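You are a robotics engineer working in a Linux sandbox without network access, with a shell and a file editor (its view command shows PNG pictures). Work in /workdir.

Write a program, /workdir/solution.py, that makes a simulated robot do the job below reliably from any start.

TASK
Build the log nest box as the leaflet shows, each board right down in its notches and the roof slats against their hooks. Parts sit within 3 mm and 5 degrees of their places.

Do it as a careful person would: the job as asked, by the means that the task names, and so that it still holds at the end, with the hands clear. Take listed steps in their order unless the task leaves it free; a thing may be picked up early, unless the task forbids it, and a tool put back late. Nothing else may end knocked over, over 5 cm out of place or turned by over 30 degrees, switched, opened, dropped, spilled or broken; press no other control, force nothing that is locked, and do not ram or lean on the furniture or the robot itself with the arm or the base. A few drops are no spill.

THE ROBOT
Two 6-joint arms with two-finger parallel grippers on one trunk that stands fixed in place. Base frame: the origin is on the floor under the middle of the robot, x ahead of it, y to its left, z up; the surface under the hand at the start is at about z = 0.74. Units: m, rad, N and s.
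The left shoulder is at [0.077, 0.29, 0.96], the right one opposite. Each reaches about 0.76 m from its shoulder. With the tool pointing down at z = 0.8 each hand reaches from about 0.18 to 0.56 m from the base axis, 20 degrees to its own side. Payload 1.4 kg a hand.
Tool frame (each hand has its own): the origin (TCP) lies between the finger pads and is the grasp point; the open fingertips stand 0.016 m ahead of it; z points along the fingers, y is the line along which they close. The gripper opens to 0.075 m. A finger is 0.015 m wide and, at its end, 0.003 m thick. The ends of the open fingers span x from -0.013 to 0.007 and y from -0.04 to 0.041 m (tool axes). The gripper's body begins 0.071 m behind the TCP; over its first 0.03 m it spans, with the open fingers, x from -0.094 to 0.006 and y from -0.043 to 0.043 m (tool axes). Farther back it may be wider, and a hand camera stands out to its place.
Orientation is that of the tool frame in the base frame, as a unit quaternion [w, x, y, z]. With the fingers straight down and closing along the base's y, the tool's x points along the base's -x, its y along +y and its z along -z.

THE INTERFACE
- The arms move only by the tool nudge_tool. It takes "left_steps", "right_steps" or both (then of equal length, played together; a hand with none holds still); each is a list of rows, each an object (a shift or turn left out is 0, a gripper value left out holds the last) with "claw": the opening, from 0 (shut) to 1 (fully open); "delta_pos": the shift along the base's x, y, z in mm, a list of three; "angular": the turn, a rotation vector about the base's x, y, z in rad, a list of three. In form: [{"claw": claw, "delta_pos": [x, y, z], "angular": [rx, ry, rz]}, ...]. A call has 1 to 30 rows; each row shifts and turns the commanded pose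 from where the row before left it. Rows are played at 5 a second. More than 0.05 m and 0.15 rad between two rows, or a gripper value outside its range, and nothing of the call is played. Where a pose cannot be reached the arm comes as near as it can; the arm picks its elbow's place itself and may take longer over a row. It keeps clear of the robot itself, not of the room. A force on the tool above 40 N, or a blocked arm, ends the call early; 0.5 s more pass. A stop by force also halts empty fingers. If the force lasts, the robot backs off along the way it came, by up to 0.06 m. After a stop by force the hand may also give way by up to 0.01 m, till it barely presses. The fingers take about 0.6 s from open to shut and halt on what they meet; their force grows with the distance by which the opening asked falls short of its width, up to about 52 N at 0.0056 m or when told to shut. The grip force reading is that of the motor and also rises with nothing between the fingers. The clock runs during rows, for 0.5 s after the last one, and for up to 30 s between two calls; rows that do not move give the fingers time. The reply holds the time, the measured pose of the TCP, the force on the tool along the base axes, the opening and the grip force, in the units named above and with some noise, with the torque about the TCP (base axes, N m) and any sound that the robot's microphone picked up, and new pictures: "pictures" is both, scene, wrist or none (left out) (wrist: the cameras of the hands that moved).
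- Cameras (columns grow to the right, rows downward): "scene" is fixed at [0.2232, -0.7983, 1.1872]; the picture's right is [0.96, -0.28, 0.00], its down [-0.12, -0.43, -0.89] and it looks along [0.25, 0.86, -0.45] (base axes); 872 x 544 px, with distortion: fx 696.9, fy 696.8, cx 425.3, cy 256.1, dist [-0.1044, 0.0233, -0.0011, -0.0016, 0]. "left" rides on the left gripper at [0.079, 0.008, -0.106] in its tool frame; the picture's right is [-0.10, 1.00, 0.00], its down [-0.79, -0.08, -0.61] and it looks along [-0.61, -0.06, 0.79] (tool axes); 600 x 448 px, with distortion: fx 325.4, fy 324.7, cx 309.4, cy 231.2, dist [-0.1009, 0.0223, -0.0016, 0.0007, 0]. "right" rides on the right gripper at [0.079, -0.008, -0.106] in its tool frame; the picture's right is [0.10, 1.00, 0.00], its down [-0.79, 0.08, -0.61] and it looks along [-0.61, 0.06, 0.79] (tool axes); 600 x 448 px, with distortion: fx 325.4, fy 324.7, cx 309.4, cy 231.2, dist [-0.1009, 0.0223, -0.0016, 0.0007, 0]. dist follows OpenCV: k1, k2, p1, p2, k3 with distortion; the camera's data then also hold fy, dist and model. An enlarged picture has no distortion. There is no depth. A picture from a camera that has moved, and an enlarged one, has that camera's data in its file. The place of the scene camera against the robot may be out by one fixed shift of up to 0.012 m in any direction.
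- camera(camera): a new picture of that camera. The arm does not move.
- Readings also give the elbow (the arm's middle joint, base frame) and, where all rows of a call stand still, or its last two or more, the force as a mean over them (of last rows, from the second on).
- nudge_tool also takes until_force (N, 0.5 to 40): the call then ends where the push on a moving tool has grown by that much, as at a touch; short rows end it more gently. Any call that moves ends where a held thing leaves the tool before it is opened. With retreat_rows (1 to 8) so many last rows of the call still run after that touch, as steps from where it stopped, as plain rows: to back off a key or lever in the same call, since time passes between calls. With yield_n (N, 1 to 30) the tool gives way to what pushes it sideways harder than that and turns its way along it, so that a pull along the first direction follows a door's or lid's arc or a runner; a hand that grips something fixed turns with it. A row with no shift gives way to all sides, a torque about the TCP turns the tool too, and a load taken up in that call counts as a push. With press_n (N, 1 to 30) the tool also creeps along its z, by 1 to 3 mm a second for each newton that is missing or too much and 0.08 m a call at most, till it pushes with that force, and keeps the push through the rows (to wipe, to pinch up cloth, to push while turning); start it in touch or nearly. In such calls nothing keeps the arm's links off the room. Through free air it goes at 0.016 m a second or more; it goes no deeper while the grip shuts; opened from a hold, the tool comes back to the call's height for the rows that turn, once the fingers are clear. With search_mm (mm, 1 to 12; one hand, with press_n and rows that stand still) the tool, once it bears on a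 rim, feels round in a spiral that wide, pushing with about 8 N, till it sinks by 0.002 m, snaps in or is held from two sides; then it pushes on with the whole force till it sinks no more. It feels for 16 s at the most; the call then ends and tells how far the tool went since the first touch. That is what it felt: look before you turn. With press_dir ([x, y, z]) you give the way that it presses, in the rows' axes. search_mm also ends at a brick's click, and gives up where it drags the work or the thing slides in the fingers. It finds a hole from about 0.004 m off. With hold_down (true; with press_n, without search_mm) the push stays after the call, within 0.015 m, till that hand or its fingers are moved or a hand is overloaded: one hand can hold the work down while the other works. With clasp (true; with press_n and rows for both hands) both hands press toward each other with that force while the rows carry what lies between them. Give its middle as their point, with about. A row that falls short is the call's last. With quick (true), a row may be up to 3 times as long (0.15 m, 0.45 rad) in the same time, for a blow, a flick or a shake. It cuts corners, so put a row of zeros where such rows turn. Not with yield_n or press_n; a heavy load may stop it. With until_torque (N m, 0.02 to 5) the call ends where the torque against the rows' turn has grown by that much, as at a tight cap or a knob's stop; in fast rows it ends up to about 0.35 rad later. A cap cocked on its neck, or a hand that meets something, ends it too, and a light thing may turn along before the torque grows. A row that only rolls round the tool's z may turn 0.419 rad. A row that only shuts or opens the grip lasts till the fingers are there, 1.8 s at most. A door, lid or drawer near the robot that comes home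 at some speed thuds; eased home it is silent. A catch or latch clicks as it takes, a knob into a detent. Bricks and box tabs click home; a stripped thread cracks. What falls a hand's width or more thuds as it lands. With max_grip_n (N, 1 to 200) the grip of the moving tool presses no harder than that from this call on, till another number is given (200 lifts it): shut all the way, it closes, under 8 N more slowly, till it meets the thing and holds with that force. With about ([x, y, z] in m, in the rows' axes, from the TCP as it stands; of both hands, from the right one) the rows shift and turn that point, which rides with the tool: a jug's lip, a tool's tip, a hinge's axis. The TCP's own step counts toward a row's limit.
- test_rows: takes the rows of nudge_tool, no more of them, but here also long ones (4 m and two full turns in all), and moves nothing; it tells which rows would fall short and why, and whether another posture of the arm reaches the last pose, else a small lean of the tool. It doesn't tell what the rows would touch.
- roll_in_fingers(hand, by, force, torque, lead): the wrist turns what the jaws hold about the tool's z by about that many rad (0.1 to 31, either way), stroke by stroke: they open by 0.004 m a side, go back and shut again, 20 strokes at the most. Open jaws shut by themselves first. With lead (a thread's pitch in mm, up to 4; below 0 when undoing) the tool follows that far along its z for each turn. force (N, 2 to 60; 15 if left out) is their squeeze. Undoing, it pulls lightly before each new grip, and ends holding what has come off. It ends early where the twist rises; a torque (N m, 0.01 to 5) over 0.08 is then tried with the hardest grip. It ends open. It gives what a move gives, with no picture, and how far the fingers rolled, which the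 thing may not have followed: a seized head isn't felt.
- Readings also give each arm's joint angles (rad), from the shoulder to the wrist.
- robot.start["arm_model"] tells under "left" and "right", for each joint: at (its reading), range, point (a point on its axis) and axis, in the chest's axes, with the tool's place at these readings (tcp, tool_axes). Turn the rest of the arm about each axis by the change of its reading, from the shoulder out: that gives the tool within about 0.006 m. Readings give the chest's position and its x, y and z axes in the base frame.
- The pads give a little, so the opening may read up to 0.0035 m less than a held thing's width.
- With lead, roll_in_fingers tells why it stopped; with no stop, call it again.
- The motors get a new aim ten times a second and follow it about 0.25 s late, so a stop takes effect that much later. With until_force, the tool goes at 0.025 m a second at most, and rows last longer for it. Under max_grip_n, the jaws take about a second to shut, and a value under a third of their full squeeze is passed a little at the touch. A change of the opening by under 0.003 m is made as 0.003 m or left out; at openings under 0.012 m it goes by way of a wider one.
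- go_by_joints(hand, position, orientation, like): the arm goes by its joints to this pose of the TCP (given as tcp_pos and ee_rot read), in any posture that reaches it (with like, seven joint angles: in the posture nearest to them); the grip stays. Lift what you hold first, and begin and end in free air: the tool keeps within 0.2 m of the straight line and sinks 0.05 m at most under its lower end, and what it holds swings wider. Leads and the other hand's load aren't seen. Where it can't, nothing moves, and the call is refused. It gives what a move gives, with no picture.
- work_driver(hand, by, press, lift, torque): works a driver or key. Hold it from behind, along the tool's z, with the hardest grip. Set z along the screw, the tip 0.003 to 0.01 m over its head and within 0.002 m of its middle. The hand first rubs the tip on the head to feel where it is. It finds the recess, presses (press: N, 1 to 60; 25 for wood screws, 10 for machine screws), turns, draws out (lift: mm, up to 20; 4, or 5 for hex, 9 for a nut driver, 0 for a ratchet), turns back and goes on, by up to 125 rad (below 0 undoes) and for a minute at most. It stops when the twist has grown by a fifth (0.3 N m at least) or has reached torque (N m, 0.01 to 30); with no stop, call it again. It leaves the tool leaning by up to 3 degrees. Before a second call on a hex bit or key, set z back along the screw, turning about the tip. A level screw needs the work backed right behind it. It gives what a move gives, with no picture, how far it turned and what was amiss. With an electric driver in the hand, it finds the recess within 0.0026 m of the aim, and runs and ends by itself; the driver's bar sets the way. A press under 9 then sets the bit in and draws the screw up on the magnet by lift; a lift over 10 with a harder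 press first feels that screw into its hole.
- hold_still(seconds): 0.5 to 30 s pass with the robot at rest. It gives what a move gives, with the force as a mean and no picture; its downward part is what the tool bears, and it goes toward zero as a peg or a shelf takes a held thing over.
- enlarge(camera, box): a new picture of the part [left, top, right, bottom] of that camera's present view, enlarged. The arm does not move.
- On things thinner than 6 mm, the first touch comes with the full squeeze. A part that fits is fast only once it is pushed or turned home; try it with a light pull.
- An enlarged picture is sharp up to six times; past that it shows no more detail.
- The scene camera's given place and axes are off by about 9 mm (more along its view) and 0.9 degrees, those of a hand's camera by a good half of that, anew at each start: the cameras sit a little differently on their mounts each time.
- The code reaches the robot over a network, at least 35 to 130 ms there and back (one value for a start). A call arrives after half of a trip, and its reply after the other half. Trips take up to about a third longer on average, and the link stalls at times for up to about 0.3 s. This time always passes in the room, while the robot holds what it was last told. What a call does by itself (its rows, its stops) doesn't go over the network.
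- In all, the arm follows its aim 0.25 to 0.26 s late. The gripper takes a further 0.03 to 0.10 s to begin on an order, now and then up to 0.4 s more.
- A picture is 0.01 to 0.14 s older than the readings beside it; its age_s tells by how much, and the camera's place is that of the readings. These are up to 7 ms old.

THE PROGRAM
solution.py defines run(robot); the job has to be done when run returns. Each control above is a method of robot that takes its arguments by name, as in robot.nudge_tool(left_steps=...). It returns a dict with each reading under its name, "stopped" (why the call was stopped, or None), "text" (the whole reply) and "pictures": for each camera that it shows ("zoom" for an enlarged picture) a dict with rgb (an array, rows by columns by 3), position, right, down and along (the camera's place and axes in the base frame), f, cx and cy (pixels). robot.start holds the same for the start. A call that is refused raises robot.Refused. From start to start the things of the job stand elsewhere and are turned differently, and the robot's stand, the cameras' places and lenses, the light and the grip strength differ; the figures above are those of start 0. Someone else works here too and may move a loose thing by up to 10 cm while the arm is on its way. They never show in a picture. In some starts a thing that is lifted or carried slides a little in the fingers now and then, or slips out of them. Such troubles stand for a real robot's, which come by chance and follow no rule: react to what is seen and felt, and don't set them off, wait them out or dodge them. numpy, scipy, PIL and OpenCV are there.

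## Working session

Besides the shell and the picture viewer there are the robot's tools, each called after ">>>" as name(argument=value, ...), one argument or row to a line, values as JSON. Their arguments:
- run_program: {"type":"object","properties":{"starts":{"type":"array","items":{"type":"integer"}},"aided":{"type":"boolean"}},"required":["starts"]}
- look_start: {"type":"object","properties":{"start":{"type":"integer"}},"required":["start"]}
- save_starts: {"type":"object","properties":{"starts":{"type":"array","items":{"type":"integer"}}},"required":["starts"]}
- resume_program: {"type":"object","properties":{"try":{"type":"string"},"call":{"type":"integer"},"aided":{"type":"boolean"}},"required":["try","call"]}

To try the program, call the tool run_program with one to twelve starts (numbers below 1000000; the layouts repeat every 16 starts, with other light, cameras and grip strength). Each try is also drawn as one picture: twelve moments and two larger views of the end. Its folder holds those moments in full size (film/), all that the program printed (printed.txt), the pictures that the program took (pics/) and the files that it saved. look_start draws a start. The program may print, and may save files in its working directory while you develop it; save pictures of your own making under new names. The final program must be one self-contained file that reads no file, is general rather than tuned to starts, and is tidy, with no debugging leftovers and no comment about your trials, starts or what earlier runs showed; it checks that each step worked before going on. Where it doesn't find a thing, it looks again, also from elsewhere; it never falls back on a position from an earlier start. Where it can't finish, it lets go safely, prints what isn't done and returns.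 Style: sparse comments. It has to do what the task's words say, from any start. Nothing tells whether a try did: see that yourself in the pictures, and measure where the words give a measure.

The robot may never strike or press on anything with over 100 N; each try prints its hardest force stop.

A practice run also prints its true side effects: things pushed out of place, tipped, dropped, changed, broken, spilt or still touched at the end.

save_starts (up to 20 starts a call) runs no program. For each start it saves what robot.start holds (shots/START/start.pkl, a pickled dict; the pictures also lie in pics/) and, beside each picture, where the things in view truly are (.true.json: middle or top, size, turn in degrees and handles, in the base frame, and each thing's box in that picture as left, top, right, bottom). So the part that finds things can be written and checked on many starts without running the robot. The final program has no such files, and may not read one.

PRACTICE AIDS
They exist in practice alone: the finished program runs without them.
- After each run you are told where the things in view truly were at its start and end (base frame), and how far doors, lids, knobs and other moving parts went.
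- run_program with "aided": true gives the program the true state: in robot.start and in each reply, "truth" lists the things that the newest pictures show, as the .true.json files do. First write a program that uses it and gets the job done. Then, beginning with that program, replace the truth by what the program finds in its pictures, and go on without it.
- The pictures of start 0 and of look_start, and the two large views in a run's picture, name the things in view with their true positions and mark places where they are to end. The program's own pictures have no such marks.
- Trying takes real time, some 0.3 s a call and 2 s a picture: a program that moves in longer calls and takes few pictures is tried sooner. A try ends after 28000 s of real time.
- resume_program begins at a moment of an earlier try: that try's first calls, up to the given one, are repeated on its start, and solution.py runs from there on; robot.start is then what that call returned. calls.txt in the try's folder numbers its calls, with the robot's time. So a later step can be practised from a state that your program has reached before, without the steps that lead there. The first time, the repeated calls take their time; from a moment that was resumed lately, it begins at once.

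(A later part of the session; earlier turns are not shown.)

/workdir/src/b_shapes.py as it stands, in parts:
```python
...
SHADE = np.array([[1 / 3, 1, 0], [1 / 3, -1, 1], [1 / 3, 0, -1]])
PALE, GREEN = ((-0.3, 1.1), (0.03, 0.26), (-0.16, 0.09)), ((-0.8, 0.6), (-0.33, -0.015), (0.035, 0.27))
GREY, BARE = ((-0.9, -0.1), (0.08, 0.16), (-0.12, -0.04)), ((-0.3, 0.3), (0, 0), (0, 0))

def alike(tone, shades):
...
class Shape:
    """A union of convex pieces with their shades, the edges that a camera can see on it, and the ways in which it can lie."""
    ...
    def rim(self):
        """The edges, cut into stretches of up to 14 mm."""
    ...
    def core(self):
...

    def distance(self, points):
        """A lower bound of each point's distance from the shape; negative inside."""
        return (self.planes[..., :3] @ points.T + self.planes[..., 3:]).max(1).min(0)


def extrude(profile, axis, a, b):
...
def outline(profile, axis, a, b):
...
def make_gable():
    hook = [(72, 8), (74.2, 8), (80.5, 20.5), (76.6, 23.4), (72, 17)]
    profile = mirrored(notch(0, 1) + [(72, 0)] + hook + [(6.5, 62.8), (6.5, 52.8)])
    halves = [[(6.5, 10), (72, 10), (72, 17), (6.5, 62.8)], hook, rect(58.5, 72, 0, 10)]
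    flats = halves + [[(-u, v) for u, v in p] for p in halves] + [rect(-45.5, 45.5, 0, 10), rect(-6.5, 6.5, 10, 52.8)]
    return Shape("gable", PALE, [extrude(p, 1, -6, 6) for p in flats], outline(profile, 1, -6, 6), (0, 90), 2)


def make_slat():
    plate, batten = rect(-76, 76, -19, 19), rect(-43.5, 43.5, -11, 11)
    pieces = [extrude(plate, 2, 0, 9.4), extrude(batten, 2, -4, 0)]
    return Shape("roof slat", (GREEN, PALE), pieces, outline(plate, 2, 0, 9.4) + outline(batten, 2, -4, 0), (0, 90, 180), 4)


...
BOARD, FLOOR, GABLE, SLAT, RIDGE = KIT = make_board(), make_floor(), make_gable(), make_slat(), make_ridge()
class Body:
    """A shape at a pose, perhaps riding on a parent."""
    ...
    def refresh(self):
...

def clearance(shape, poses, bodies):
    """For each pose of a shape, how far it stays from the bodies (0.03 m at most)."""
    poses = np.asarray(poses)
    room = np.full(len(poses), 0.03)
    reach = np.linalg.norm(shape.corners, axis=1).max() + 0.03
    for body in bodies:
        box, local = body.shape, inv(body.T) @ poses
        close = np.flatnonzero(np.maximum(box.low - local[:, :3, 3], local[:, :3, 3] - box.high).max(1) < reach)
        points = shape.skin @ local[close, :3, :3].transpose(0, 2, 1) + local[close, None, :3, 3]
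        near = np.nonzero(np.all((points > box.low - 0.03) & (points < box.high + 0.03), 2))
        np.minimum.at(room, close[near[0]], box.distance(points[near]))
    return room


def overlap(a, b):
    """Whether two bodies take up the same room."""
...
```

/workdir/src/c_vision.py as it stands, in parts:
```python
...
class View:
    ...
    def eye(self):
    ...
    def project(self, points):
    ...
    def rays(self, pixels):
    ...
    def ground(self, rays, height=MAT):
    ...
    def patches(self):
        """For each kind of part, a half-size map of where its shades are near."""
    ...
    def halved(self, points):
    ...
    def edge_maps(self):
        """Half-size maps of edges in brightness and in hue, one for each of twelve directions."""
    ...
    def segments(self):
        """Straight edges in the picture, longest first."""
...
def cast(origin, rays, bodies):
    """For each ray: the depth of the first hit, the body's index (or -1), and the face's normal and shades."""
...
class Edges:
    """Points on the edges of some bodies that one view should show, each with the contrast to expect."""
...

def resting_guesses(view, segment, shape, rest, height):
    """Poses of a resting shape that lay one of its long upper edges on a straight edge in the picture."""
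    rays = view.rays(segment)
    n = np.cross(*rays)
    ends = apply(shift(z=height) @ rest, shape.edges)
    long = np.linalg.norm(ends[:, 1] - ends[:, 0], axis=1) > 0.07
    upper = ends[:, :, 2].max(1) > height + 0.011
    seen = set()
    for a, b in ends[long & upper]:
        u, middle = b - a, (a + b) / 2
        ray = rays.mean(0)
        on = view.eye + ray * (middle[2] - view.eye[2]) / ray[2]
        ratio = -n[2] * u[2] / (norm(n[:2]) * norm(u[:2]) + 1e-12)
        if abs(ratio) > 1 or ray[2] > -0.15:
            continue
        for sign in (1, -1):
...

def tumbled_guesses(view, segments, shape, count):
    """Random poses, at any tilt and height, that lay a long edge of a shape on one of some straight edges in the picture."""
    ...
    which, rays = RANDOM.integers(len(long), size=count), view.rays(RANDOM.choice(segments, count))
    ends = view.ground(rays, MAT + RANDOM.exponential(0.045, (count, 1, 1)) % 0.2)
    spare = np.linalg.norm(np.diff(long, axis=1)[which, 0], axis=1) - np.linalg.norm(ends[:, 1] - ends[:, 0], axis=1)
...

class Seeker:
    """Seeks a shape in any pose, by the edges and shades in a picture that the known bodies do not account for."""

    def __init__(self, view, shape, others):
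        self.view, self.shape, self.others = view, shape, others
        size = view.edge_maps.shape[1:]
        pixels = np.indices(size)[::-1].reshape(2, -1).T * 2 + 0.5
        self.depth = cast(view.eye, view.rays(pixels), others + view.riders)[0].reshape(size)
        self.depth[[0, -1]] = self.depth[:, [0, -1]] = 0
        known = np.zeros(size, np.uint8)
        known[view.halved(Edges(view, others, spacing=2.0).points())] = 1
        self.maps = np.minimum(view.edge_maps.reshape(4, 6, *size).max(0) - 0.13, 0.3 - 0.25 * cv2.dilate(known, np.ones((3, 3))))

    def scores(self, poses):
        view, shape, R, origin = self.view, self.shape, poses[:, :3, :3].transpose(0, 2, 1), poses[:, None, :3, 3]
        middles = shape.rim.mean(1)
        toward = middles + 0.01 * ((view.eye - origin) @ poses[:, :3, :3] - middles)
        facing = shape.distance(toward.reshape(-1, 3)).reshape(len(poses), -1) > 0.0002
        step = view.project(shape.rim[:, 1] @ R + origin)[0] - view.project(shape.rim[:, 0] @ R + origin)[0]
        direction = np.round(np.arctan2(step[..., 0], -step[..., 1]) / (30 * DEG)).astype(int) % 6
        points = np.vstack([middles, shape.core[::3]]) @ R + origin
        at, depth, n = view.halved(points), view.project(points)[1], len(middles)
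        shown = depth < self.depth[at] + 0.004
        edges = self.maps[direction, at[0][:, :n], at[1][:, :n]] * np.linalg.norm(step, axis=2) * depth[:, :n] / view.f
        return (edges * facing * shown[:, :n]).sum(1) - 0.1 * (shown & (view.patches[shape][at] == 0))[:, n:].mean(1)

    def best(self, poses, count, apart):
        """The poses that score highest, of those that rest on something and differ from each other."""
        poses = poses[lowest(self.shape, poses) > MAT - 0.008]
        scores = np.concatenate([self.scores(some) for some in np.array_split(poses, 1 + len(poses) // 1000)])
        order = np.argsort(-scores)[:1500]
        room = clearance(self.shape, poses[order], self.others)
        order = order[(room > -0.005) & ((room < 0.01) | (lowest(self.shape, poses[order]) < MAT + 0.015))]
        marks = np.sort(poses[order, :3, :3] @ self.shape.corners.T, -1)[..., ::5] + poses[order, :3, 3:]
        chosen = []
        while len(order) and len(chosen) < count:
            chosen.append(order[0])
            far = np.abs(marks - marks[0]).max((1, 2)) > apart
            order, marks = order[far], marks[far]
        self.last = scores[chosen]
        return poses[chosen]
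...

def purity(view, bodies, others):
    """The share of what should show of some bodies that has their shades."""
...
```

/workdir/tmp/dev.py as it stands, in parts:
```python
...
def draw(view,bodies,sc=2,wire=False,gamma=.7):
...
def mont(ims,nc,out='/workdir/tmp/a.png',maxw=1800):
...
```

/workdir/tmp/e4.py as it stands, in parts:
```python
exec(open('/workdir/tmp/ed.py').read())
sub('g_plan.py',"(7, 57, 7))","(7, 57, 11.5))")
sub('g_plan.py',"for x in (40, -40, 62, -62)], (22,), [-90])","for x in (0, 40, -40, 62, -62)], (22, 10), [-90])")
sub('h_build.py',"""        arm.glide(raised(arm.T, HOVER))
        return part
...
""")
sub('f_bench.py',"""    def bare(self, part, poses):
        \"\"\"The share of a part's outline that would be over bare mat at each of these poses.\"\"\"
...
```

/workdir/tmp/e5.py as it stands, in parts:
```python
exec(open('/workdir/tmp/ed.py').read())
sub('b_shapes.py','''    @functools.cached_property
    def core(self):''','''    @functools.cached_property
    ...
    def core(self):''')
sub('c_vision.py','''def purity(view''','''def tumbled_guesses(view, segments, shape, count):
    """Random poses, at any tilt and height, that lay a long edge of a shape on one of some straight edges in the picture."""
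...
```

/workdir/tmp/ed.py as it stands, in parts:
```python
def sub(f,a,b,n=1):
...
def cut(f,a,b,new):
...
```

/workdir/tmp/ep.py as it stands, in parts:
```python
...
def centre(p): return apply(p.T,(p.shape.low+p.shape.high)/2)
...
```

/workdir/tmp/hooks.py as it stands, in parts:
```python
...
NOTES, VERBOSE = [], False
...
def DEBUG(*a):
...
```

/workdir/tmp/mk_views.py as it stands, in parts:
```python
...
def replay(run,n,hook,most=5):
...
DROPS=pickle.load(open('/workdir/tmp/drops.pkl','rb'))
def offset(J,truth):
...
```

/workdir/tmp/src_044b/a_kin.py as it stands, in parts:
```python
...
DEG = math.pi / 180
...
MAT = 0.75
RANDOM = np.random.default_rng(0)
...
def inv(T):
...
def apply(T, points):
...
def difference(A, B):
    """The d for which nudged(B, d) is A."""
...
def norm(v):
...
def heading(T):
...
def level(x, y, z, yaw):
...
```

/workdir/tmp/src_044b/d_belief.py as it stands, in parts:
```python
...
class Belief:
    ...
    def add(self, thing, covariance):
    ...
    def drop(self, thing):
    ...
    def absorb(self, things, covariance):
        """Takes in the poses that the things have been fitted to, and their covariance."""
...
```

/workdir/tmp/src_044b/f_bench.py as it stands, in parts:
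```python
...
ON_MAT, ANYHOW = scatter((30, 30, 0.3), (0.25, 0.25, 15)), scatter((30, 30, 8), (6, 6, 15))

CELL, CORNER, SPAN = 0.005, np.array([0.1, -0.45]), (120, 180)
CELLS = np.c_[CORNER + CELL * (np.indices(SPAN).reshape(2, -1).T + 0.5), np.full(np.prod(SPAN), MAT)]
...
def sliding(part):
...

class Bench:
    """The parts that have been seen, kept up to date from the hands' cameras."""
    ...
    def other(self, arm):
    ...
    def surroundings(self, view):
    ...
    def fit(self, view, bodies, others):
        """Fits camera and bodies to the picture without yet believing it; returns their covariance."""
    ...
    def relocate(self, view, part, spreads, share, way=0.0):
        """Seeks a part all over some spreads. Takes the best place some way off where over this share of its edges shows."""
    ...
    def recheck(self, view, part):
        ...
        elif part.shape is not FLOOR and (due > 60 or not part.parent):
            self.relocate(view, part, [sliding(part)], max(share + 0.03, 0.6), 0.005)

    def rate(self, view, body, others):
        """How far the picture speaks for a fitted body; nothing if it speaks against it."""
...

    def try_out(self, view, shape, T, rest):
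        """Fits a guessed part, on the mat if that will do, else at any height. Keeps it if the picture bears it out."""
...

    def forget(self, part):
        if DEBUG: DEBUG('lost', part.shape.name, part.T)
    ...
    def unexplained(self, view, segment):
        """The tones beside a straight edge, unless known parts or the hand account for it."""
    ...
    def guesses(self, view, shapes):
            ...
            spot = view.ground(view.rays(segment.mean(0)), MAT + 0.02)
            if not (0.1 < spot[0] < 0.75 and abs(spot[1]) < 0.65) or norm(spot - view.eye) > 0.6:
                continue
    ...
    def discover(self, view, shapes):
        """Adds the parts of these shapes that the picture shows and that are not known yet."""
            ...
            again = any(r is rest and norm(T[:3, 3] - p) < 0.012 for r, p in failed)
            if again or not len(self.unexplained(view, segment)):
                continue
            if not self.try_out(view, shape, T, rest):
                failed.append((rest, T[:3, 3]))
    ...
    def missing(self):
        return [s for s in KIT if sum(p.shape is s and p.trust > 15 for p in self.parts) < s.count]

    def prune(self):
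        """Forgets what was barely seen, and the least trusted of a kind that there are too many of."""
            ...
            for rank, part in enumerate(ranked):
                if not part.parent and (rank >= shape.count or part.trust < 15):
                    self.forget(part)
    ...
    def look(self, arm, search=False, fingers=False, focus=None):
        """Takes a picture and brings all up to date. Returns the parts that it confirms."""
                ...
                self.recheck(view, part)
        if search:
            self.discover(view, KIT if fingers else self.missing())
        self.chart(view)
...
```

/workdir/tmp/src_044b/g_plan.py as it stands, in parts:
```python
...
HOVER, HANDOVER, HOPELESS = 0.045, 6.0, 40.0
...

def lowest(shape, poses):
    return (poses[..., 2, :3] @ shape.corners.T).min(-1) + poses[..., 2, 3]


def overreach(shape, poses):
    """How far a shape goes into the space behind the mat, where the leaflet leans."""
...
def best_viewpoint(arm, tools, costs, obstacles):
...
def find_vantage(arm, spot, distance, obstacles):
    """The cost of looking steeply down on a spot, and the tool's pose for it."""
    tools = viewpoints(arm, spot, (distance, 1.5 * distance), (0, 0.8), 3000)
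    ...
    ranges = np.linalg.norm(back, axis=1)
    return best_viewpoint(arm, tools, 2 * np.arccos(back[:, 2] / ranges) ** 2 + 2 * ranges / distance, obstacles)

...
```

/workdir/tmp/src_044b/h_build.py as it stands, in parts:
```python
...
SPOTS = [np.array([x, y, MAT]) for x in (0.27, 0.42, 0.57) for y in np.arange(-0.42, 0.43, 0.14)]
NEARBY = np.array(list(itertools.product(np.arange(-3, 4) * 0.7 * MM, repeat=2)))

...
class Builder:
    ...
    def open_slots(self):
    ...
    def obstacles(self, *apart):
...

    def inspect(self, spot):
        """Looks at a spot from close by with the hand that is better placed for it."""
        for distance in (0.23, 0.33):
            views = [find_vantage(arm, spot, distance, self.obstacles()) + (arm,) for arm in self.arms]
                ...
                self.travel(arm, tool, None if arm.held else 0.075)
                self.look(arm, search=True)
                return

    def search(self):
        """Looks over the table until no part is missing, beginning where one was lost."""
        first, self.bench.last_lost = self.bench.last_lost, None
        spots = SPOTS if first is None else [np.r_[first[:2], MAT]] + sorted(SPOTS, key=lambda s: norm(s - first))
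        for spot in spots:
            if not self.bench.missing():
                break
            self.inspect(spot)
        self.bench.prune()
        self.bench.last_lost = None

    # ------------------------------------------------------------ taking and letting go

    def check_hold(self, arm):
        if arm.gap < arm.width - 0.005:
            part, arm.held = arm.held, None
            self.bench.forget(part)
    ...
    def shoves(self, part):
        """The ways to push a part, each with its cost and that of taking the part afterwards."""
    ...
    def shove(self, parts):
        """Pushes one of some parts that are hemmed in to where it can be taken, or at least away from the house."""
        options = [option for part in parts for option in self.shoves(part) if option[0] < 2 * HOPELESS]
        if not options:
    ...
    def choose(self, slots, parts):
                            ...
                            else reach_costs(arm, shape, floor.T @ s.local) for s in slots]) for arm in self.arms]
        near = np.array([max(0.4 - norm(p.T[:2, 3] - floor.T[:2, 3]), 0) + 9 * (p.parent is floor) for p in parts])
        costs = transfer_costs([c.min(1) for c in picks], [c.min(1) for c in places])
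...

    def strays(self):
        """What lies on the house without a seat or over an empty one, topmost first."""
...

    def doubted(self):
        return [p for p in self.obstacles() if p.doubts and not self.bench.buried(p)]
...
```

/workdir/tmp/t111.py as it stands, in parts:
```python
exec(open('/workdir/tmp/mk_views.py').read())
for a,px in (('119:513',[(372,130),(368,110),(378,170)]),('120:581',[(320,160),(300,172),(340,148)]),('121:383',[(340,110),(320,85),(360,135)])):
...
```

```bash
cd /workdir && cat > tmp/e6.py <<'E'
exec(open('/workdir/tmp/ed.py').read())
sub('b_shapes.py','''    return Shape("roof slat", (GREEN, PALE), pieces,''','''    shades = ((-0.8, 0.6), (-0.33, -0.015), (0.035, 0.27)), ((-0.4, 1.1), (0.08, 0.35), (-0.06, 0.19))
    return Shape("roof slat", shades, pieces,''')
sub('b_shapes.py','''PALE, GREEN = ((-0.3, 1.1), (0.03, 0.26), (-0.16, 0.09)), ((-0.8, 0.6), (-0.33, -0.015), (0.035, 0.27))
''','')
sub('b_shapes.py','''    return Shape("gable", PALE, [extrude(p, 1, -6, 6) for p in flats], outline(profile, 1, -6, 6), (0, 90), 2)''',
'''    pieces = [extrude(p, 1, -6, 6) for p in flats]
    return Shape("gable", ((-0.3, 1.1), (0.03, 0.26), (-0.16, 0.09)), pieces, outline(profile, 1, -6, 6), (0, 90), 2)''')
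sub('b_shapes.py','''    def distance(self, points):''','''    def settled(self, T):
        """The pose nearest to T in which the shape lies flat on the mat."""
        lie = max((rest @ twin for rest in self.rests for twin in self.twins), key=lambda lie: (T @ inv(lie))[2, 2])
        return level(*T[:2, 3], MAT, heading(T @ inv(lie))) @ lie

    def distance(self, points):''')
sub('b_shapes.py','''def clearance(shape''','''def lowest(shape, poses):
    return (poses[..., 2, :3] @ shape.corners.T).min(-1) + poses[..., 2, 3]


def clearance(shape''')
sub('g_plan.py','''def lowest(shape, poses):
    return (poses[..., 2, :3] @ shape.corners.T).min(-1) + poses[..., 2, 3]


''','')
cut('c_vision.py','class Seeker','def purity','''class Seeker:
    """Seeks a shape in any pose, by the edges and shades in a picture that the known bodies do not account for."""

    def __init__(self, view, shape, others):
        self.view, self.shape, self.others = view, shape, others
        size, blot = view.edge_maps.shape[1:], np.ones((3, 3))
        pixels = np.indices(size)[::-1].reshape(2, -1).T * 2 + 0.5
        self.depth = cast(view.eye, view.rays(pixels), others + view.riders)[0].reshape(size)
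        self.depth[[0, -1]] = self.depth[:, [0, -1]] = 0
        known = (self.depth < view.eye[2] - MAT - 0.2).astype(np.uint8) | (self.depth < 0.16)
        known[view.halved(Edges(view, others, spacing=2.0).points())] = 1
        known = cv2.dilate(known, blot)
        self.maps = np.minimum(view.edge_maps.reshape(4, 6, *size).max(0) - 0.13, 0.3 - 0.25 * known)
        self.patches = cv2.dilate(alike(view.tone[::2, ::2], shape.shades[0]).astype(np.uint8), blot) > 0
        spots = view.ground(view.rays(np.linspace(view.segments[:, 0], view.segments[:, 1], 9)), MAT + 0.02)
        fresh = self.patches[view.halved(spots)] & (known[view.halved(spots)] == 0)
        self.segments = view.segments[(fresh.mean(0) > 0.4) & on_table(spots[4])]

    def scores(self, poses):
        view, shape, R, origin = self.view, self.shape, poses[:, :3, :3].transpose(0, 2, 1), poses[:, None, :3, 3]
        middles, main = shape.rim.mean(1), shape.pieces[0]
        toward = middles + 0.01 * ((view.eye - origin) @ poses[:, :3, :3] - middles)
        facing = shape.distance(toward.reshape(-1, 3)).reshape(toward.shape[:2]) > 0.0002
        step = view.project(shape.rim[:, 1] @ R + origin)[0] - view.project(shape.rim[:, 0] @ R + origin)[0]
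        direction = np.round(np.arctan2(step[..., 0], -step[..., 1]) / (30 * DEG)).astype(int) % 6
        inner = shape.core[2 * len(main):3 * len(main)] if shape is SLAT else shape.core[::3]
        points = np.vstack([middles, inner]) @ R + origin
        at, depth, n = view.halved(points), view.project(points)[1], len(middles)
        shown = depth < self.depth[at] + 0.004
        edges = self.maps[direction, at[0][:, :n], at[1][:, :n]] * np.linalg.norm(step, axis=2) * depth[:, :n] / view.f
        return (edges * facing * shown[:, :n]).sum(1) - 0.15 * (shown & ~self.patches[at])[:, n:].mean(1)

    def best(self, poses, count, apart):
        """The poses that score highest, of those that rest on something and differ from each other."""
        poses = poses[(lowest(self.shape, poses) > MAT - 0.008) & on_table(poses[:, :3, 3])]
        scores = np.concatenate([self.scores(some) for some in np.array_split(poses, 1 + len(poses) // 1000)])
        poses = poses[np.argsort(-scores)[:1500]]
        room = clearance(self.shape, poses, self.others)
        poses = poses[(room > -0.005) & ((room < 0.01) | (lowest(self.shape, poses) < MAT + 0.015))]
        marks, chosen = np.sort(poses[:, :3, :3] @ self.shape.corners.T) + poses[:, :3, 3:], []
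        while len(poses) and len(chosen) < count:
            chosen.append(poses[0])
            far = np.abs(marks - marks[0]).max((1, 2)) > apart
            poses, marks = poses[far], marks[far]
        return np.reshape(chosen, (-1, 4, 4))

    def seek(self):
        if not len(self.segments):
            return []
        poses = self.best(tumbled_guesses(self.view, self.segments, self.shape, 60000), 50, 0.012)
        for size, count in ((1.0, 25), (0.6, 16), (0.3, 8)):
            poses = np.repeat(poses, 200, 0)
            steps = RANDOM.standard_normal((len(poses), 7)) * RANDOM.uniform(0, size, (len(poses), 1))
            poses[:, :3, 3] += 0.003 * steps[:, :3] + 0.04 * steps[:, 6:] * (poses[:, :3, 3] - self.view.eye)
            poses[:, :3, :3] @= Rotation.from_rotvec(steps[:, 3:6] * [0.2, 0.05, 0.05]).as_matrix()
            poses = self.best(poses, count, 0.008)
        return poses


''')
sub('c_vision.py','''def resting_guesses(''','''def on_table(spots):
    return (spots[..., 0] > 0.1) & (spots[..., 0] < 0.75) & (np.abs(spots[..., 1]) < 0.65)


def resting_guesses(''')
sub('c_vision.py',"            poses[:, :3, :3] @= Rotation","            poses[:, :3, :3] = poses[:, :3, :3] @ Rotation")
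sub('f_bench.py',"if not (0.1 < spot[0] < 0.75 and abs(spot[1]) < 0.65) or","if not on_table(spot) or")
cut('f_bench.py','    def try_out','    def forget','''    def trials(self, view, shape, T):
        """Fits a guessed part, flat on the mat if that will do, else anyhow. Yields the fits that the picture bears out."""
        rivals = [p for p in self.parts if overlap(Body(shape, T), p)]
        others, flat = [p for p in self.parts if p not in rivals], shape.settled(T)
        if any(p.shape is shape or p.parent for p in rivals):
            return
        for mean, covariance, handicap in [(flat, ON_MAT, 1.0)] * (not tumbled(shape, T)) + [(T, ANYHOW, 0.85)]:
            body = self.belief.add(Body(shape, mean), covariance)
            self.fit(view, [body], others)
            fitted = self.fit(view, [body], others)
            rating, share = self.rate(view, body, others)
            poses, rivals = (body.T, view.camera.T), [p for p in self.parts if p is not body and overlap(body, p)]
            self.belief.drop(body)
            self.belief.refresh()
            if rating > sum(p.trust for p in rivals) and not any(p.parent for p in rivals):
                yield rating * handicap, mean, covariance, poses, fitted, rivals
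            if not 0.25 < share < 0.8:
                break

    def try_out(self, view, shape, guesses):
        """Keeps the best fit of some guesses at a part, if there is one."""
        trials = [trial for T in guesses for trial in self.trials(view, shape, T)]
        if trials:
            rating, mean, covariance, poses, fitted, rivals = max(trials, key=lambda t: t[0])
            body = self.belief.add(Body(shape, mean), covariance)
            body.trust, (body.T, view.camera.T) = rating, poses
            self.belief.absorb([view.camera, body], fitted)
            if DEBUG: DEBUG('found', shape.name, body.T, rating, len(rivals), len(guesses), covariance is ON_MAT)
            for rival in rivals:
                self.forget(rival)
        return bool(trials)

''')
sub('f_bench.py',"if not self.try_out(view, shape, T, rest):","if not self.try_out(view, shape, [T]):")
sub('f_bench.py','''class Bench:''','''def tumbled(shape, T):
    d = difference(T, shape.settled(T))
    return d[2] > 0.012 or norm(d[3:]) > 9 * DEG


class Bench:''')
sub('f_bench.py','''        if search:
            self.discover(view, KIT if fingers else self.missing())''','''        if search and not fingers:
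            for shape in self.missing():
                self.try_out(view, shape, Seeker(view, shape, self.surroundings(view)).seek())
        if search:
            self.discover(view, KIT if fingers else self.missing())''')
E
python tmp/e6.py && cat > tmp/t112.py <<'E'
exec(open('/workdir/tmp/mk_views.py').read())
ims=[]
sel=[next(d for d in DROPS if d[0].endswith('start'+a.split(':')[0]) and d[1]==int(a.split(':')[1])) for a in sys.argv[2:]] if ':' in sys.argv[2] else DROPS[int(sys.argv[2])::2]
if ':' in sys.argv[2]: DEBUG=show; VERBOSE=True
for run,n,name,t in sel:
    shape=next(s for s in KIT if s.name==name); out=[]; known=[]
    def hook(J,arm,last,i,truth):
        B=J.bench
        if not known: known.extend(B.parts)
        t0=time.time(); B.look(arm,search=True); v=last[-1]; off=offset(J,truth)
        new=[p for p in B.parts if p not in known]
        out.append('%d(%.0fs):'%(i,time.time()-t0)+(' '.join('%s %s t%.0f r%.0f'%(p.shape.name[-4:],np.round((centre(p)-off-t['centre'])*1000).astype(int).tolist(),math.acos(np.clip(p.T[2,2],-1,1))/DEG,p.trust) for p in new) or '-'))
        if DEBUG: ims.append(draw(v,new,1))
        return sum('r' in o for o in out)>=2
    replay(run,n,hook,int(sys.argv[1])); print(run[-3:],n,name[-4:],t['tilt'],'|',' | '.join(out),flush=True)
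if ims: mont(ims,3)
E
(OMP_NUM_THREADS=1 python tmp/t112.py 3 0 > tmp/o0.txt 2>&1 & OMP_NUM_THREADS=1 python tmp/t112.py 3 1 > tmp/o1.txt 2>&1; wait); cat tmp/o0.txt tmp/o1.txt
```

```text
t82 499 slat 180 | 502(4s):- | 504(3s):slat [1, -1, 0] t180 r36 | 506(0s):slat [2, -1, 0] t180 r58
t99 64 oard 96 | 66(3s):oard [0, 1, 2] t94 r22 | 68(0s):oard [0, 1, 1] t95 r47
107 510 slat 90 | 512(2s):slat [1, 0, 0] t90 r50 | 514(0s):slat [1, 0, 0] t90 r67
112 171 oard 0 | 174(3s):oard [-1, 0, 0] t179 r23 | 176(0s):oard [-1, 0, 0] t179 r59
113 44 oard 19 | 46(3s):oard [0, 0, 0] t19 r32 | 48(0s):oard [0, 0, 0] t19 r57
115 61 oard 90 | 63(3s):oard [-1, 0, 0] t90 r35 | 66(0s):oard [-1, 0, 0] t90 r73
116 87 loor 0 | 90(9s):loor [-2, 0, 1] t0 r112 | 92(4s):loor [-2, 0, 1] t0 r100
116 352 oard 0 | 354(3s):oard [3, -1, 0] t0 r25 | 356(0s):oard [3, -1, 0] t0 r36
116 757 slat 0 | 760(2s):- | 762(2s):slat [-3, 1, -3] t7 r15 | 764(0s):slat [-2, 1, -1] t4 r56
117 244 oard 58 | 246(3s):oard [1, 0, 0] t59 r34 | 248(0s):oard [1, 0, 0] t59 r58
118 133 oard 0 | 136(3s):oard [0, 0, 4] t7 r23 | 138(1s):oard [0, 0, 1] t2 r45
118 396 able 0 | 398(3s):able [-4, -3, -10] t175 r23 | 400(1s):able [-2, -1, -11] t174 r23
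119 227 oard 0 | 230(3s):oard [0, 0, 0] t179 r42 | 232(0s):oard [0, 0, 0] t180 r67
119 435 able 90 | 437(4s):able [0, 0, 0] t90 r48 | 439(0s):able [0, 0, 0] t90 r100
119 595 slat 35 | 598(3s):slat [35, -343, -138] t0 r45 | 600(2s):slat [35, -342, -138] t0 r81
120 430 slat 35 | 433(3s):- | 435(3s):- | 439(2s):-
120 639 slat 0 | 641(2s):slat [91, 172, 12] t151 r27 slat [2, 0, 0] t0 r50 | 643(0s):slat [91, 172, 12] t151 r27 slat [1, 0, 0] t0 r77
121 287 oard 0 | 290(2s):oard [-3, -1, 1] t179 r46 | 292(0s):oard [-3, -1, 1] t180 r72
122 27 loor 0 | 29(6s):- | 31(5s):loor [0, 0, 1] t0 r82 | 33(0s):loor [0, 0, 1] t0 r100
122 256 oard 94 | 259(2s):oard [1, 0, 1] t85 r52 | 261(0s):oard [1, 0, 0] t85 r68
123 201 oard 24 | 204(3s):oard [0, 1, -1] t157 r18 | 206(3s):oard [0, 1, -1] t157 r39
t93 766 slat 0 | 768(3s):slat [1, 0, 0] t0 r8 | 770(0s):slat [1, 0, 0] t0 r19
102 411 slat 0 | 414(3s):slat [0, 0, 0] t0 r43 | 417(0s):slat [0, 0, 0] t0 r76
112 129 oard 0 | 132(3s):oard [-1, 0, 0] t179 r43 | 134(0s):oard [-1, 0, 0] t180 r57
112 183 oard 89 | 185(3s):oard [-1, -1, 1] t89 r50 | 187(0s):oard [-1, -1, 0] t90 r100
114 85 oard 86 | 87(3s):oard [0, 0, 1] t87 r17 | 89(0s):oard [0, 0, 0] t86 r46
115 272 oard 90 | 274(3s):oard [-1, 0, 0] t86 r45 | 276(0s):oard [-1, 0, 0] t89 r88
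116 148 oard 86 | 151(3s):oard [-119, -153, 1] t16 r7 | 153(3s):- | 155(3s):oard [0, 0, -1] t94 r47
116 417 oard 90 | 420(3s):oard [1, -1, 0] t87 r44 | 422(0s):oard [2, 0, 0] t88 r74
117 85 oard 90 | 88(3s):oard [0, 1, 1] t98 r38 | 90(0s):oard [0, 1, 0] t95 r30
118 47 loor 0 | 49(6s):- | 51(5s):- | 53(5s):loor [0, 0, 1] t0 r79
118 179 oard 87 | 182(3s):- | 184(3s):- | 186(3s):oard [-1, 0, 1] t93 r25
119 112 oard 90 | 115(3s):oard [0, 0, 0] t92 r54 | 117(0s):oard [0, 0, 0] t90 r100
119 380 able 90 | 382(4s):able [-1, 0, 0] t90 r41 | 384(0s):able [-1, 0, 0] t90 r66
119 513 slat 120 | 516(3s):slat [0, 0, 3] t118 r37 | 518(0s):slat [0, 0, 1] t119 r84
120 165 oard 0 | 168(3s):oard [0, 0, 0] t3 r50 | 170(0s):oard [0, 0, 0] t1 r92
120 581 slat 35 | 583(4s):- | 586(5s):- | 588(3s):-
120 703 slat 0 | 705(3s):slat [84, 148, 13] t150 r17 | 707(2s):slat [86, 148, 9] t151 r57 slat [0, -2, -3] t15 r13
121 383 slat 180 | 386(3s):slat [1, 0, 0] t180 r57 | 388(0s):slat [1, 0, 0] t180 r100
122 145 oard 90 | 148(3s):oard [0, 0, 0] t92 r45 | 150(0s):oard [0, 0, 0] t90 r95
123 113 oard 27 | 115(3s):oard [-2, 0, 1] t153 r35 | 117(0s):oard [-2, 0, 1] t153 r71
123 591 oard 90 | 594(3s):oard [-2, 0, 0] t90 r35 | 596(4s):oard [-2, 0, 0] t90 r79 oard [72, -128, 11] t158 r13
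```

```bash
cd /workdir && cat > tmp/e7.py <<'E'
exec(open('/workdir/tmp/ed.py').read())
sub('f_bench.py','''        if any(p.shape is shape or p.parent for p in rivals):
            return
''','''        if any(p.parent for p in rivals):
            return
''')
sub('f_bench.py','''            if again or not len(self.unexplained(view, segment)):''','''            again |= any(p.shape is shape and overlap(Body(shape, T), p) for p in self.parts)
            if again or not len(self.unexplained(view, segment)):''')
sub('f_bench.py','''            self.relocate(view, part, [sliding(part)], max(share + 0.03, 0.6), 0.005)
''','''            moved = self.relocate(view, part, [sliding(part)], max(share + 0.03, 0.6), 0.005)
            if not (moved or part.parent) and part.trust < SURE and share < 0.72 and due > 30:
                others = [p for p in self.surroundings(view) if p is not part]
                part.trust = min(part.trust, max(shown - 0.33 * due, 16))
                self.try_out(view, part.shape, Seeker(view, part.shape, others).seek())
''')
sub('f_bench.py','''CELL, CORNER''','''SEEN, SURE = 15, 60
CELL, CORNER''')
sub('f_bench.py','p.trust > 15','p.trust > SEEN')
sub('f_bench.py','part.trust < 15','part.trust < SEEN')
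sub('f_bench.py','0.33 * due, 16)','0.33 * due, SEEN + 1)')
sub('h_build.py','p.trust > 15','p.trust > SEEN')
sub('c_vision.py','((1.0, 25), (0.6, 16), (0.3, 8))','((1.0, 30), (0.6, 20), (0.3, 12))')
sub('c_vision.py','''        return (edges * facing * shown[:, :n]).sum(1) - 0.15''','''        crosswise = np.ptp(shape.rim[..., 0], axis=1) < 0.003
        return (edges * facing * shown[:, :n]) @ (1 + crosswise) - 0.2''')
sub('g_plan.py','''    return best_viewpoint(arm, tools, 2 * np.arccos(back[:, 2] / ranges) ** 2 + 2 * ranges / distance, obstacles)''',
'''    hidden = (cast(spot + 0.02 * Z, back, obstacles)[1] >= 0) * (spot[2] < MAT + 0.04)
    stale = np.exp(-np.sum((back + spot - arm.camera.T[:3, 3]) ** 2, 1) / 0.07 ** 2)
    return best_viewpoint(arm, tools, 2 * np.arccos(back[:, 2] / ranges) ** 2 + 2 * ranges / distance + 2 * hidden + stale, obstacles)''')
sub('g_plan.py','looking steeply down on a spot,','looking steeply down on a spot from a new place,')
sub('h_build.py','''    def inspect(self, spot):
        """Looks at a spot from close by with the hand that is better placed for it."""
        for distance in (0.23, 0.33):''','''    def inspect(self, spot, nearest=0.23, focus=None):
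        """Looks at a spot from close by with the hand that is better placed for it."""
        for distance in (nearest, 0.33, 0.2):''')
sub('h_build.py','self.look(arm, search=True)\n                return','self.look(arm, search=True, focus=focus)\n                return')
cut('h_build.py','    def search(self):','    # ------------------------------------------------------------ taking','''    def search(self):
        """Looks over the table until no part is missing, beginning all round where one was lost."""
        first, self.bench.last_lost = self.bench.last_lost, None
        spots = SPOTS if first is None else [*(np.r_[first[:2], MAT] + AROUND), *sorted(SPOTS, key=lambda s: norm(s - first))]
        for spot in spots:
            for _ in range(3):
                part = min(self.obstacles(), key=lambda p: p.trust + SURE * bool(p.parent), default=None)
                if part and part.trust < SURE and not part.parent and (part.trust < SEEN or tumbled(part.shape, part.T)):
                    self.inspect(apply(part.T, part.shape.corners).mean(0), focus=part)
            if not self.bench.missing():
                break
            self.inspect(spot, 0.27)
        self.bench.prune()
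        self.bench.last_lost = None

''')
sub('h_build.py','NEARBY =','AROUND = 0.08 * np.array([0 * X, -X, Y, X, -Y])\nNEARBY =')
sub('h_build.py','''        options = [option for part in parts for option in self.shoves(part) if option[0] < 2 * HOPELESS]''','''        low = [part for part in parts if lowest(part.shape, part.T) < MAT + 0.03]
        options = [option for part in low for option in self.shoves(part) if option[0] < 2 * HOPELESS]''')
sub('h_build.py','''0) + 9 * (p.parent is floor) for p in parts])''','''0) + 3 * tumbled(shape, p.T) for p in parts])''')
cut('h_build.py','    def strays','    def doubted','''    def astray(self, part):
        """Whether a part lies in the way of the building, or on the house without a seat or over an empty one."""
        slots, floor = self.open_slots(), self.floor
        if part.parent:
            return not part.slot or any(part.slot.stage > s.stage for s in slots)
        if not floor or part is floor or not tumbled(part.shape, part.T):
            return False
        points = apply(inv(floor.T) @ part.T, part.shape.skin)
        return clearance(part.shape, [part.T], [Body(s.shape, floor.T @ s.local) for s in slots])[0] < 0.006 or np.abs(points[:, :2]).max(1).min() < 0.05

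    def strays(self):
        return sorted(filter(self.astray, self.obstacles()), key=lambda p: (bool(p.slot), -KIT.index(p.shape), -p.T[2, 3]))

''')
E
python tmp/e7.py && sed -i 's/B.look(arm,search=True);/B.look(arm,search=True,focus=next((p for p in B.parts if p not in known),None));/' tmp/t112.py && (OMP_NUM_THREADS=1 python tmp/t112.py 3 0 > tmp/o0.txt 2>&1 & OMP_NUM_THREADS=1 python tmp/t112.py 3 1 > tmp/o1.txt 2>&1; wait); cat tmp/o0.txt tmp/o1.txt | sed 's/([0-9]*s)//g; s/, / /g'; OMP_NUM_THREADS=1 python tmp/t112.py 3 120:430 120:581 | grep -v "0\.[0-5][0-9] 0\...  *0\... " | cut -c1-200 | head -50
```

```text
t82 499 slat 180 | 502:- | 504:slat [1 -1 0] t180 r36 | 506:slat [2 -1 0] t180 r58
t99 64 oard 96 | 66:oard [0 1 2] t86 r24 | 68:oard [0 1 1] t85 r49
107 510 slat 90 | 512:slat [1 0 0] t90 r50 | 514:slat [1 0 0] t90 r67
112 171 oard 0 | 174:oard [-7 -2 18] t7 r39 | 176:oard [-2 0 2] t2 r69
113 44 oard 19 | 46:oard [-1 0 6] t19 r35 | 48:oard [0 0 0] t19 r61
115 61 oard 90 | 63:oard [0 1 -1] t105 r40 | 66:oard [0 0 -1] t91 r40
116 87 loor 0 | 90:loor [-2 0 1] t0 r112 | 92:loor [-2 0 1] t0 r100
116 352 oard 0 | 354:oard [3 0 0] t176 r36 | 356:oard [3 0 0] t177 r41
116 757 slat 0 | 760:slat [-4 0 7] t18 r29 | 762:slat [-3 0 1] t13 r58
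117 244 oard 58 | 246:oard [1 0 0] t122 r34 | 248:oard [1 0 0] t122 r59
118 133 oard 0 | 136:oard [0 0 0] t3 r22 | 138:oard [0 0 0] t2 r46
118 396 able 0 | 398:able [1 0 1] t0 r39 | 400:able [1 0 0] t0 r67
119 227 oard 0 | 230:oard [0 -1 4] t5 r42 | 232:oard [0 0 1] t1 r63
119 435 able 90 | 437:able [0 0 0] t90 r48 | 439:able [0 0 0] t90 r100
119 595 slat 35 | 598:slat [35 -343 -138] t0 r45 | 600:slat [36 -342 -138] t0 r81
120 430 slat 35 | 433:- | 435:slat [20 -10 -126] t11 r6 | 439:-
120 639 slat 0 | 641:slat [2 0 0] t0 r50 | 643:slat [1 0 0] t0 r77
121 287 oard 0 | 290:oard [-3 -1 1] t0 r48 | 292:oard [-2 -1 1] t0 r73
122 27 loor 0 | 29:- | 31:loor [0 0 1] t0 r82 | 33:loor [0 0 1] t0 r100
122 256 oard 94 | 259:oard [1 0 1] t85 r51 | 261:oard [1 0 0] t85 r67
123 201 oard 24 | 204:oard [0 0 7] t155 r21 | 206:oard [-1 0 5] t156 r30
t93 766 slat 0 | 768:slat [1 0 0] t0 r8 | 770:slat [1 0 0] t0 r19
102 411 slat 0 | 414:slat [0 0 0] t0 r43 | 417:slat [0 0 0] t0 r76
112 129 oard 0 | 132:oard [-1 0 0] t179 r42 | 134:oard [-1 0 0] t180 r56
112 183 oard 89 | 185:oard [-1 -1 1] t91 r49 | 187:oard [-1 -1 0] t90 r100
114 85 oard 86 | 87:oard [0 1 -1] t97 r18 | 89:oard [0 0 0] t95 r50
115 272 oard 90 | 274:oard [-1 -1 0] t87 r45 | 276:oard [-1 -1 0] t89 r87
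116 148 oard 86 | 151:oard [0 0 -9] t86 r23 | 153:oard [0 0 -9] t86 r23
116 417 oard 90 | 420:oard [2 0 -1] t93 r47 | 422:oard [2 0 -1] t91 r74
117 85 oard 90 | 88:oard [0 1 0] t82 r38 | 90:oard [0 1 0] t85 r16
118 47 loor 0 | 49:- | 51:- | 53:loor [0 0 1] t0 r79
118 179 oard 87 | 182:- | 184:- | 186:oard [0 2 -3] t105 r31
119 112 oard 90 | 115:oard [0 0 1] t91 r53 | 117:oard [0 0 0] t90 r100
119 380 able 90 | 382:able [-1 0 0] t90 r41 | 384:able [-1 0 0] t90 r66
119 513 slat 120 | 516:slat [0 0 3] t118 r37 | 518:slat [0 0 1] t119 r84
120 165 oard 0 | 168:oard [0 0 -1] t0 r50 | 170:oard [0 0 0] t0 r92
120 581 slat 35 | 583:slat [72 -136 -129] t148 r16 | 586:slat [72 -136 -129] t149 r35
120 703 slat 0 | 705:slat [85 148 11] t151 r18 | 707:slat [86 148 9] t151 r57 slat [0 0 -1] t6 r23
121 383 slat 180 | 386:slat [1 0 0] t180 r57 | 388:slat [1 0 0] t180 r100
122 145 oard 90 | 148:oard [0 0 0] t88 r45 | 150:oard [0 0 0] t90 r94
123 113 oard 27 | 115:oard [-2 0 1] t27 r35 | 117:oard [-2 0 1] t27 r72
123 591 oard 90 | 594:oard [-2 0 1] t91 r33 | 596:oard [-2 0 1] t91 r76 oard [71 -125 17] t21 r17
  follow floor 88/200  slat 15/17  slat 17/21  slat 72/74 ridge 23/30 board 88/200 board 88/200 board 88/200 board 88/200 board 88/200 board 88/200 board 88/200 board 88/200 gable 46/61 gable 48/89
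  follow floor 127/245  slat 46/49 ridge 28/36 board 127/245 board 127/245 board 127/245 board 127/245 board 127/245 board 127/245 board 127/245 gable 92/107 gable 30/44
  follow floor 68/162  slat 32/34  slat 17/20  slat 57/58 ridge 63/92 board 68/162 board 68/162 board 68/162 board 68/162 gable 66/75 gable 2/11
  follow  slat 32/34  slat 18/21  slat 57/59 ridge 63/92 gable 66/76
120 430 slat 35 | 433(2s):- | 435(2s):- | 439(2s):-
  follow floor 136/284 ridge 62/68 board 136/284 board 136/284 board 136/284 board 136/284 board 136/284 board 136/284 gable 136/284 gable 136/284  slat 4/6
  rate roof slat (503.6 144.6 768.5 | 19.2 tilt 31.0) 0.75 0.76 0.89 74.57
  rate roof slat (503.1 144.7 767.6 | -161.1 tilt 31.7) 0.75 0.78 0.89 67.12
  rate roof slat (502.7 145.0 766.2 | -161.5 tilt 31.5) 0.75 0.77 0.89 66.68
  rate roof slat (503.6 142.2 776.8 | 20.0 tilt 34.5) 0.64 0.48 0.87 89.99
  rate roof slat (503.4 144.8 767.6 | 19.0 tilt 29.7) 0.75 0.79 0.91 69.27
found roof slat (503.6 144.6 768.5 | 19.2 tilt 31.0) 16.85 0 12 False
  follow floor 91/331 ridge 6/8 board 91/331 board 91/331 board 91/331 board 91/331 board 91/331 board 91/331 board 91/331 board 91/331 gable 91/331 gable 91/331  slat 57/75
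  follow ridge 6/7  slat 58/77
  refind floor (449.2 228.6 749.5 | 108.8 tilt 0.1) 90.56 330.89 0.60 [ 0.4  -0.1   0.01]
  refind floor (449.2 228.6 749.5 | 108.8 tilt 0.1) 90.50 330.89 0.60 [ 0.4  -0.11  0.01]
  refind floor (449.2 228.6 749.5 | 108.8 tilt 0.1) 90.49 330.89 0.60 [ 0.41 -0.1   0.01]
  refind floor (449.2 228.6 749.5 | 108.8 tilt 0.1) 90.48 330.89 0.60 [ 0.41 -0.1   0.01]
  refind floor (449.0 228.6 749.5 | 108.8 tilt 0.1) 90.82 331.79 0.60 [ 0.24 -0.16  0.04]
120 581 slat 35 | 583(3s):slat [72, -136, -129] t149 r17 | 586(4s):slat [72, -136, -129] t149 r37
```

View /workdir/tmp/a.png

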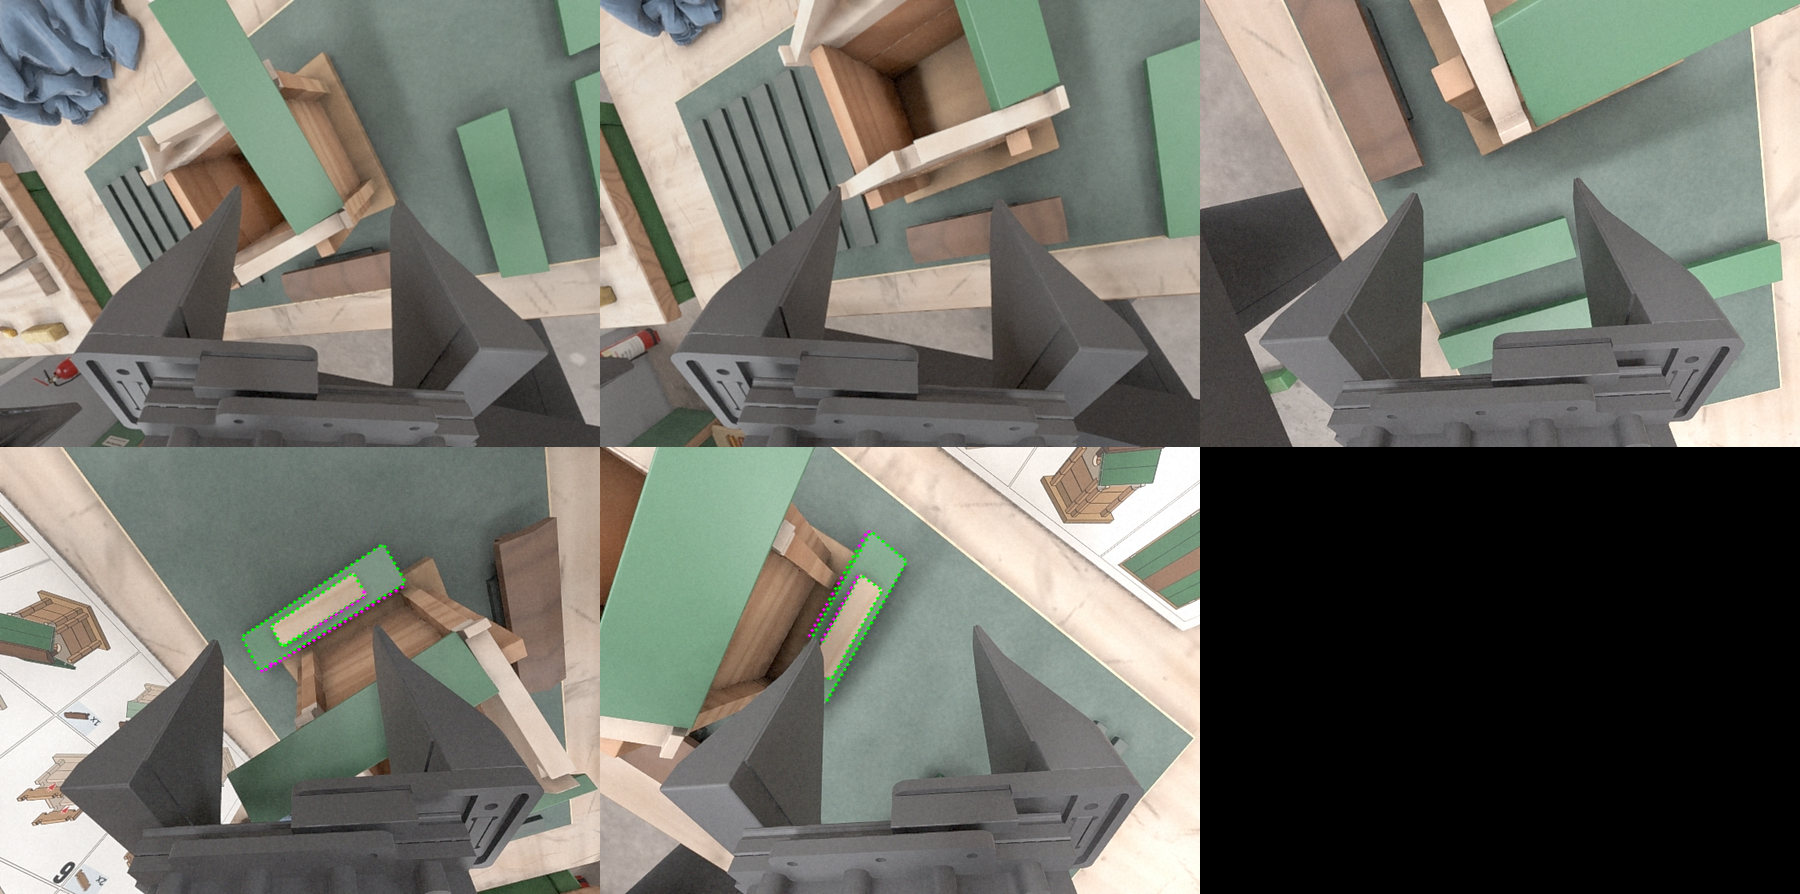

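```bash
cd /workdir && cat > tmp/e8.py <<'E'
exec(open('/workdir/tmp/ed.py').read())
sub('c_vision.py','''        self.depth = cast(view.eye, view.rays(pixels), others + view.riders)[0].reshape(size)
        self.depth[[0, -1]] = self.depth[:, [0, -1]] = 0
        known = (self.depth < view.eye[2] - MAT - 0.2).astype(np.uint8) | (self.depth < 0.16)
''','''        self.depth, index = np.reshape(cast(view.eye, view.rays(pixels), view.riders + others)[:2], (2, *size))
        self.depth[[0, -1]] = self.depth[:, [0, -1]] = 0
        known = (index == 0).astype(np.uint8)
''')
sub('c_vision.py','RANDOM.exponential(0.045,','RANDOM.exponential(0.06,')
sub('c_vision.py','self.shape, 60000)','self.shape, 80000)')
sub('f_bench.py','(T, ANYHOW, 0.85)','(T, ANYHOW, 0.92)')
sub('f_bench.py','yield rating * handicap, mean,','yield share * rating ** 0.1 * handicap, rating, mean,')
sub('f_bench.py','            rating, mean, covariance, poses, fitted, rivals = max','            _, rating, mean, covariance, poses, fitted, rivals = max')
E
python tmp/e8.py; OMP_NUM_THREADS=1 python tmp/t112.py 2 120:430 116:757 117:85 116:148 | grep -v follow | awk '!/rate/ || $(NF-3)>0.62' | cut -c1-200 | uniq | head -70
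```

```text
120 430 slat 35 | 433(3s):- | 435(3s):-
  rate roof slat (287.0 -309.9 769.6 | 172.8 tilt 24.3) 0.78 0.32 0.96 77.21
  rate roof slat (287.4 -310.1 772.2 | 172.8 tilt 26.1) 0.78 0.32 0.95 77.12
  rate roof slat (286.0 -309.8 768.8 | 172.8 tilt 24.8) 0.73 0.27 0.96 77.04
  rate roof slat (285.5 -309.8 774.0 | 172.9 tilt 26.7) 0.79 0.30 0.95 76.73
  rate roof slat (291.3 -307.4 752.7 | 172.9 tilt 4.5) 0.89 0.83 1.00 64.77
  rate roof slat (292.0 -310.6 756.0 | -7.4 tilt 24.2) 0.68 0.56 0.99 49.26
  rate roof slat (291.1 -310.1 754.4 | -7.3 tilt 16.3) 0.79 0.49 1.00 61.36
  rate roof slat (291.3 -307.9 754.0 | 172.8 tilt 0.0) 0.89 0.87 1.00 91.90
  rate roof slat (284.1 -309.2 771.3 | -7.2 tilt 28.9) 0.67 0.41 0.87 84.08
  rate roof slat (285.7 -302.7 773.9 | 172.7 tilt 19.1) 0.68 0.38 0.87 94.78
  rate roof slat (284.7 -303.3 768.6 | -7.1 tilt 17.3) 0.72 0.40 0.89 95.12
  rate roof slat (284.8 -303.5 766.2 | -7.0 tilt 17.8) 0.63 0.32 0.90 93.70
  rate roof slat (285.5 -303.0 770.2 | 172.7 tilt 18.9) 0.69 0.38 0.88 93.57
found roof slat (291.3 -307.9 754.0 | 172.8 tilt 0.0) 44.82 0 12 True
116 757 slat 0 | 760(3s):- | 762(3s):slat [-2, 1, 0] t0 r45
  rate wall board (321.2 194.8 763.8 | 177.0 tilt 82.8) 0.76 0.58 0.99 92.84
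  rate wall board (321.0 194.9 763.7 | 176.9 tilt 82.2) 0.76 0.58 0.99 88.32
  rate wall board (321.3 194.9 763.5 | 177.0 tilt 82.0) 0.80 0.55 0.99 116.37
  rate wall board (321.1 194.8 764.2 | 176.9 tilt 82.8) 0.76 0.59 0.98 92.53
  rate wall board (321.6 194.8 764.3 | -2.7 tilt 82.2) 0.75 0.56 0.99 87.68
  rate wall board (320.9 194.8 764.1 | 176.8 tilt 82.3) 0.75 0.58 0.99 88.31
  rate wall board (321.8 194.7 765.2 | -2.6 tilt 82.0) 0.71 0.53 1.00 87.11
  rate wall board (321.2 194.9 763.3 | 177.0 tilt 82.5) 0.76 0.58 0.99 91.91
  rate wall board (321.0 194.1 764.0 | 176.9 tilt 88.9) 0.81 0.74 0.98 90.90
found wall board (321.3 194.9 763.5 | 177.0 tilt 82.0) 45.29 0 11 False
117 85 oard 90 | 88(3s):oard [0, 1, 0] t98 r45 | 90(2s):oard [0, 1, 0] t94 r21
  rate wall board (555.3 119.5 787.7 | -125.2 tilt 88.7) 0.84 0.83 0.99 59.51
  rate wall board (555.1 119.5 789.7 | -125.1 tilt 86.6) 0.87 0.86 0.99 64.55
  rate wall board (554.9 119.4 791.0 | -125.1 tilt 85.7) 0.85 0.86 0.99 63.70
  rate wall board (554.9 119.6 788.1 | 55.1 tilt 82.6) 0.78 0.86 0.99 49.59
  rate wall board (555.1 119.7 786.8 | -124.9 tilt 83.5) 0.78 0.84 0.99 50.80
found wall board (555.1 119.5 789.7 | -125.1 tilt 86.6) 30.02 0 12 False
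116 148 oard 86 | 151(3s):oard [0, 0, -6] t93 r30 | 153(0s):oard [0, 0, -6] t93 r30
```

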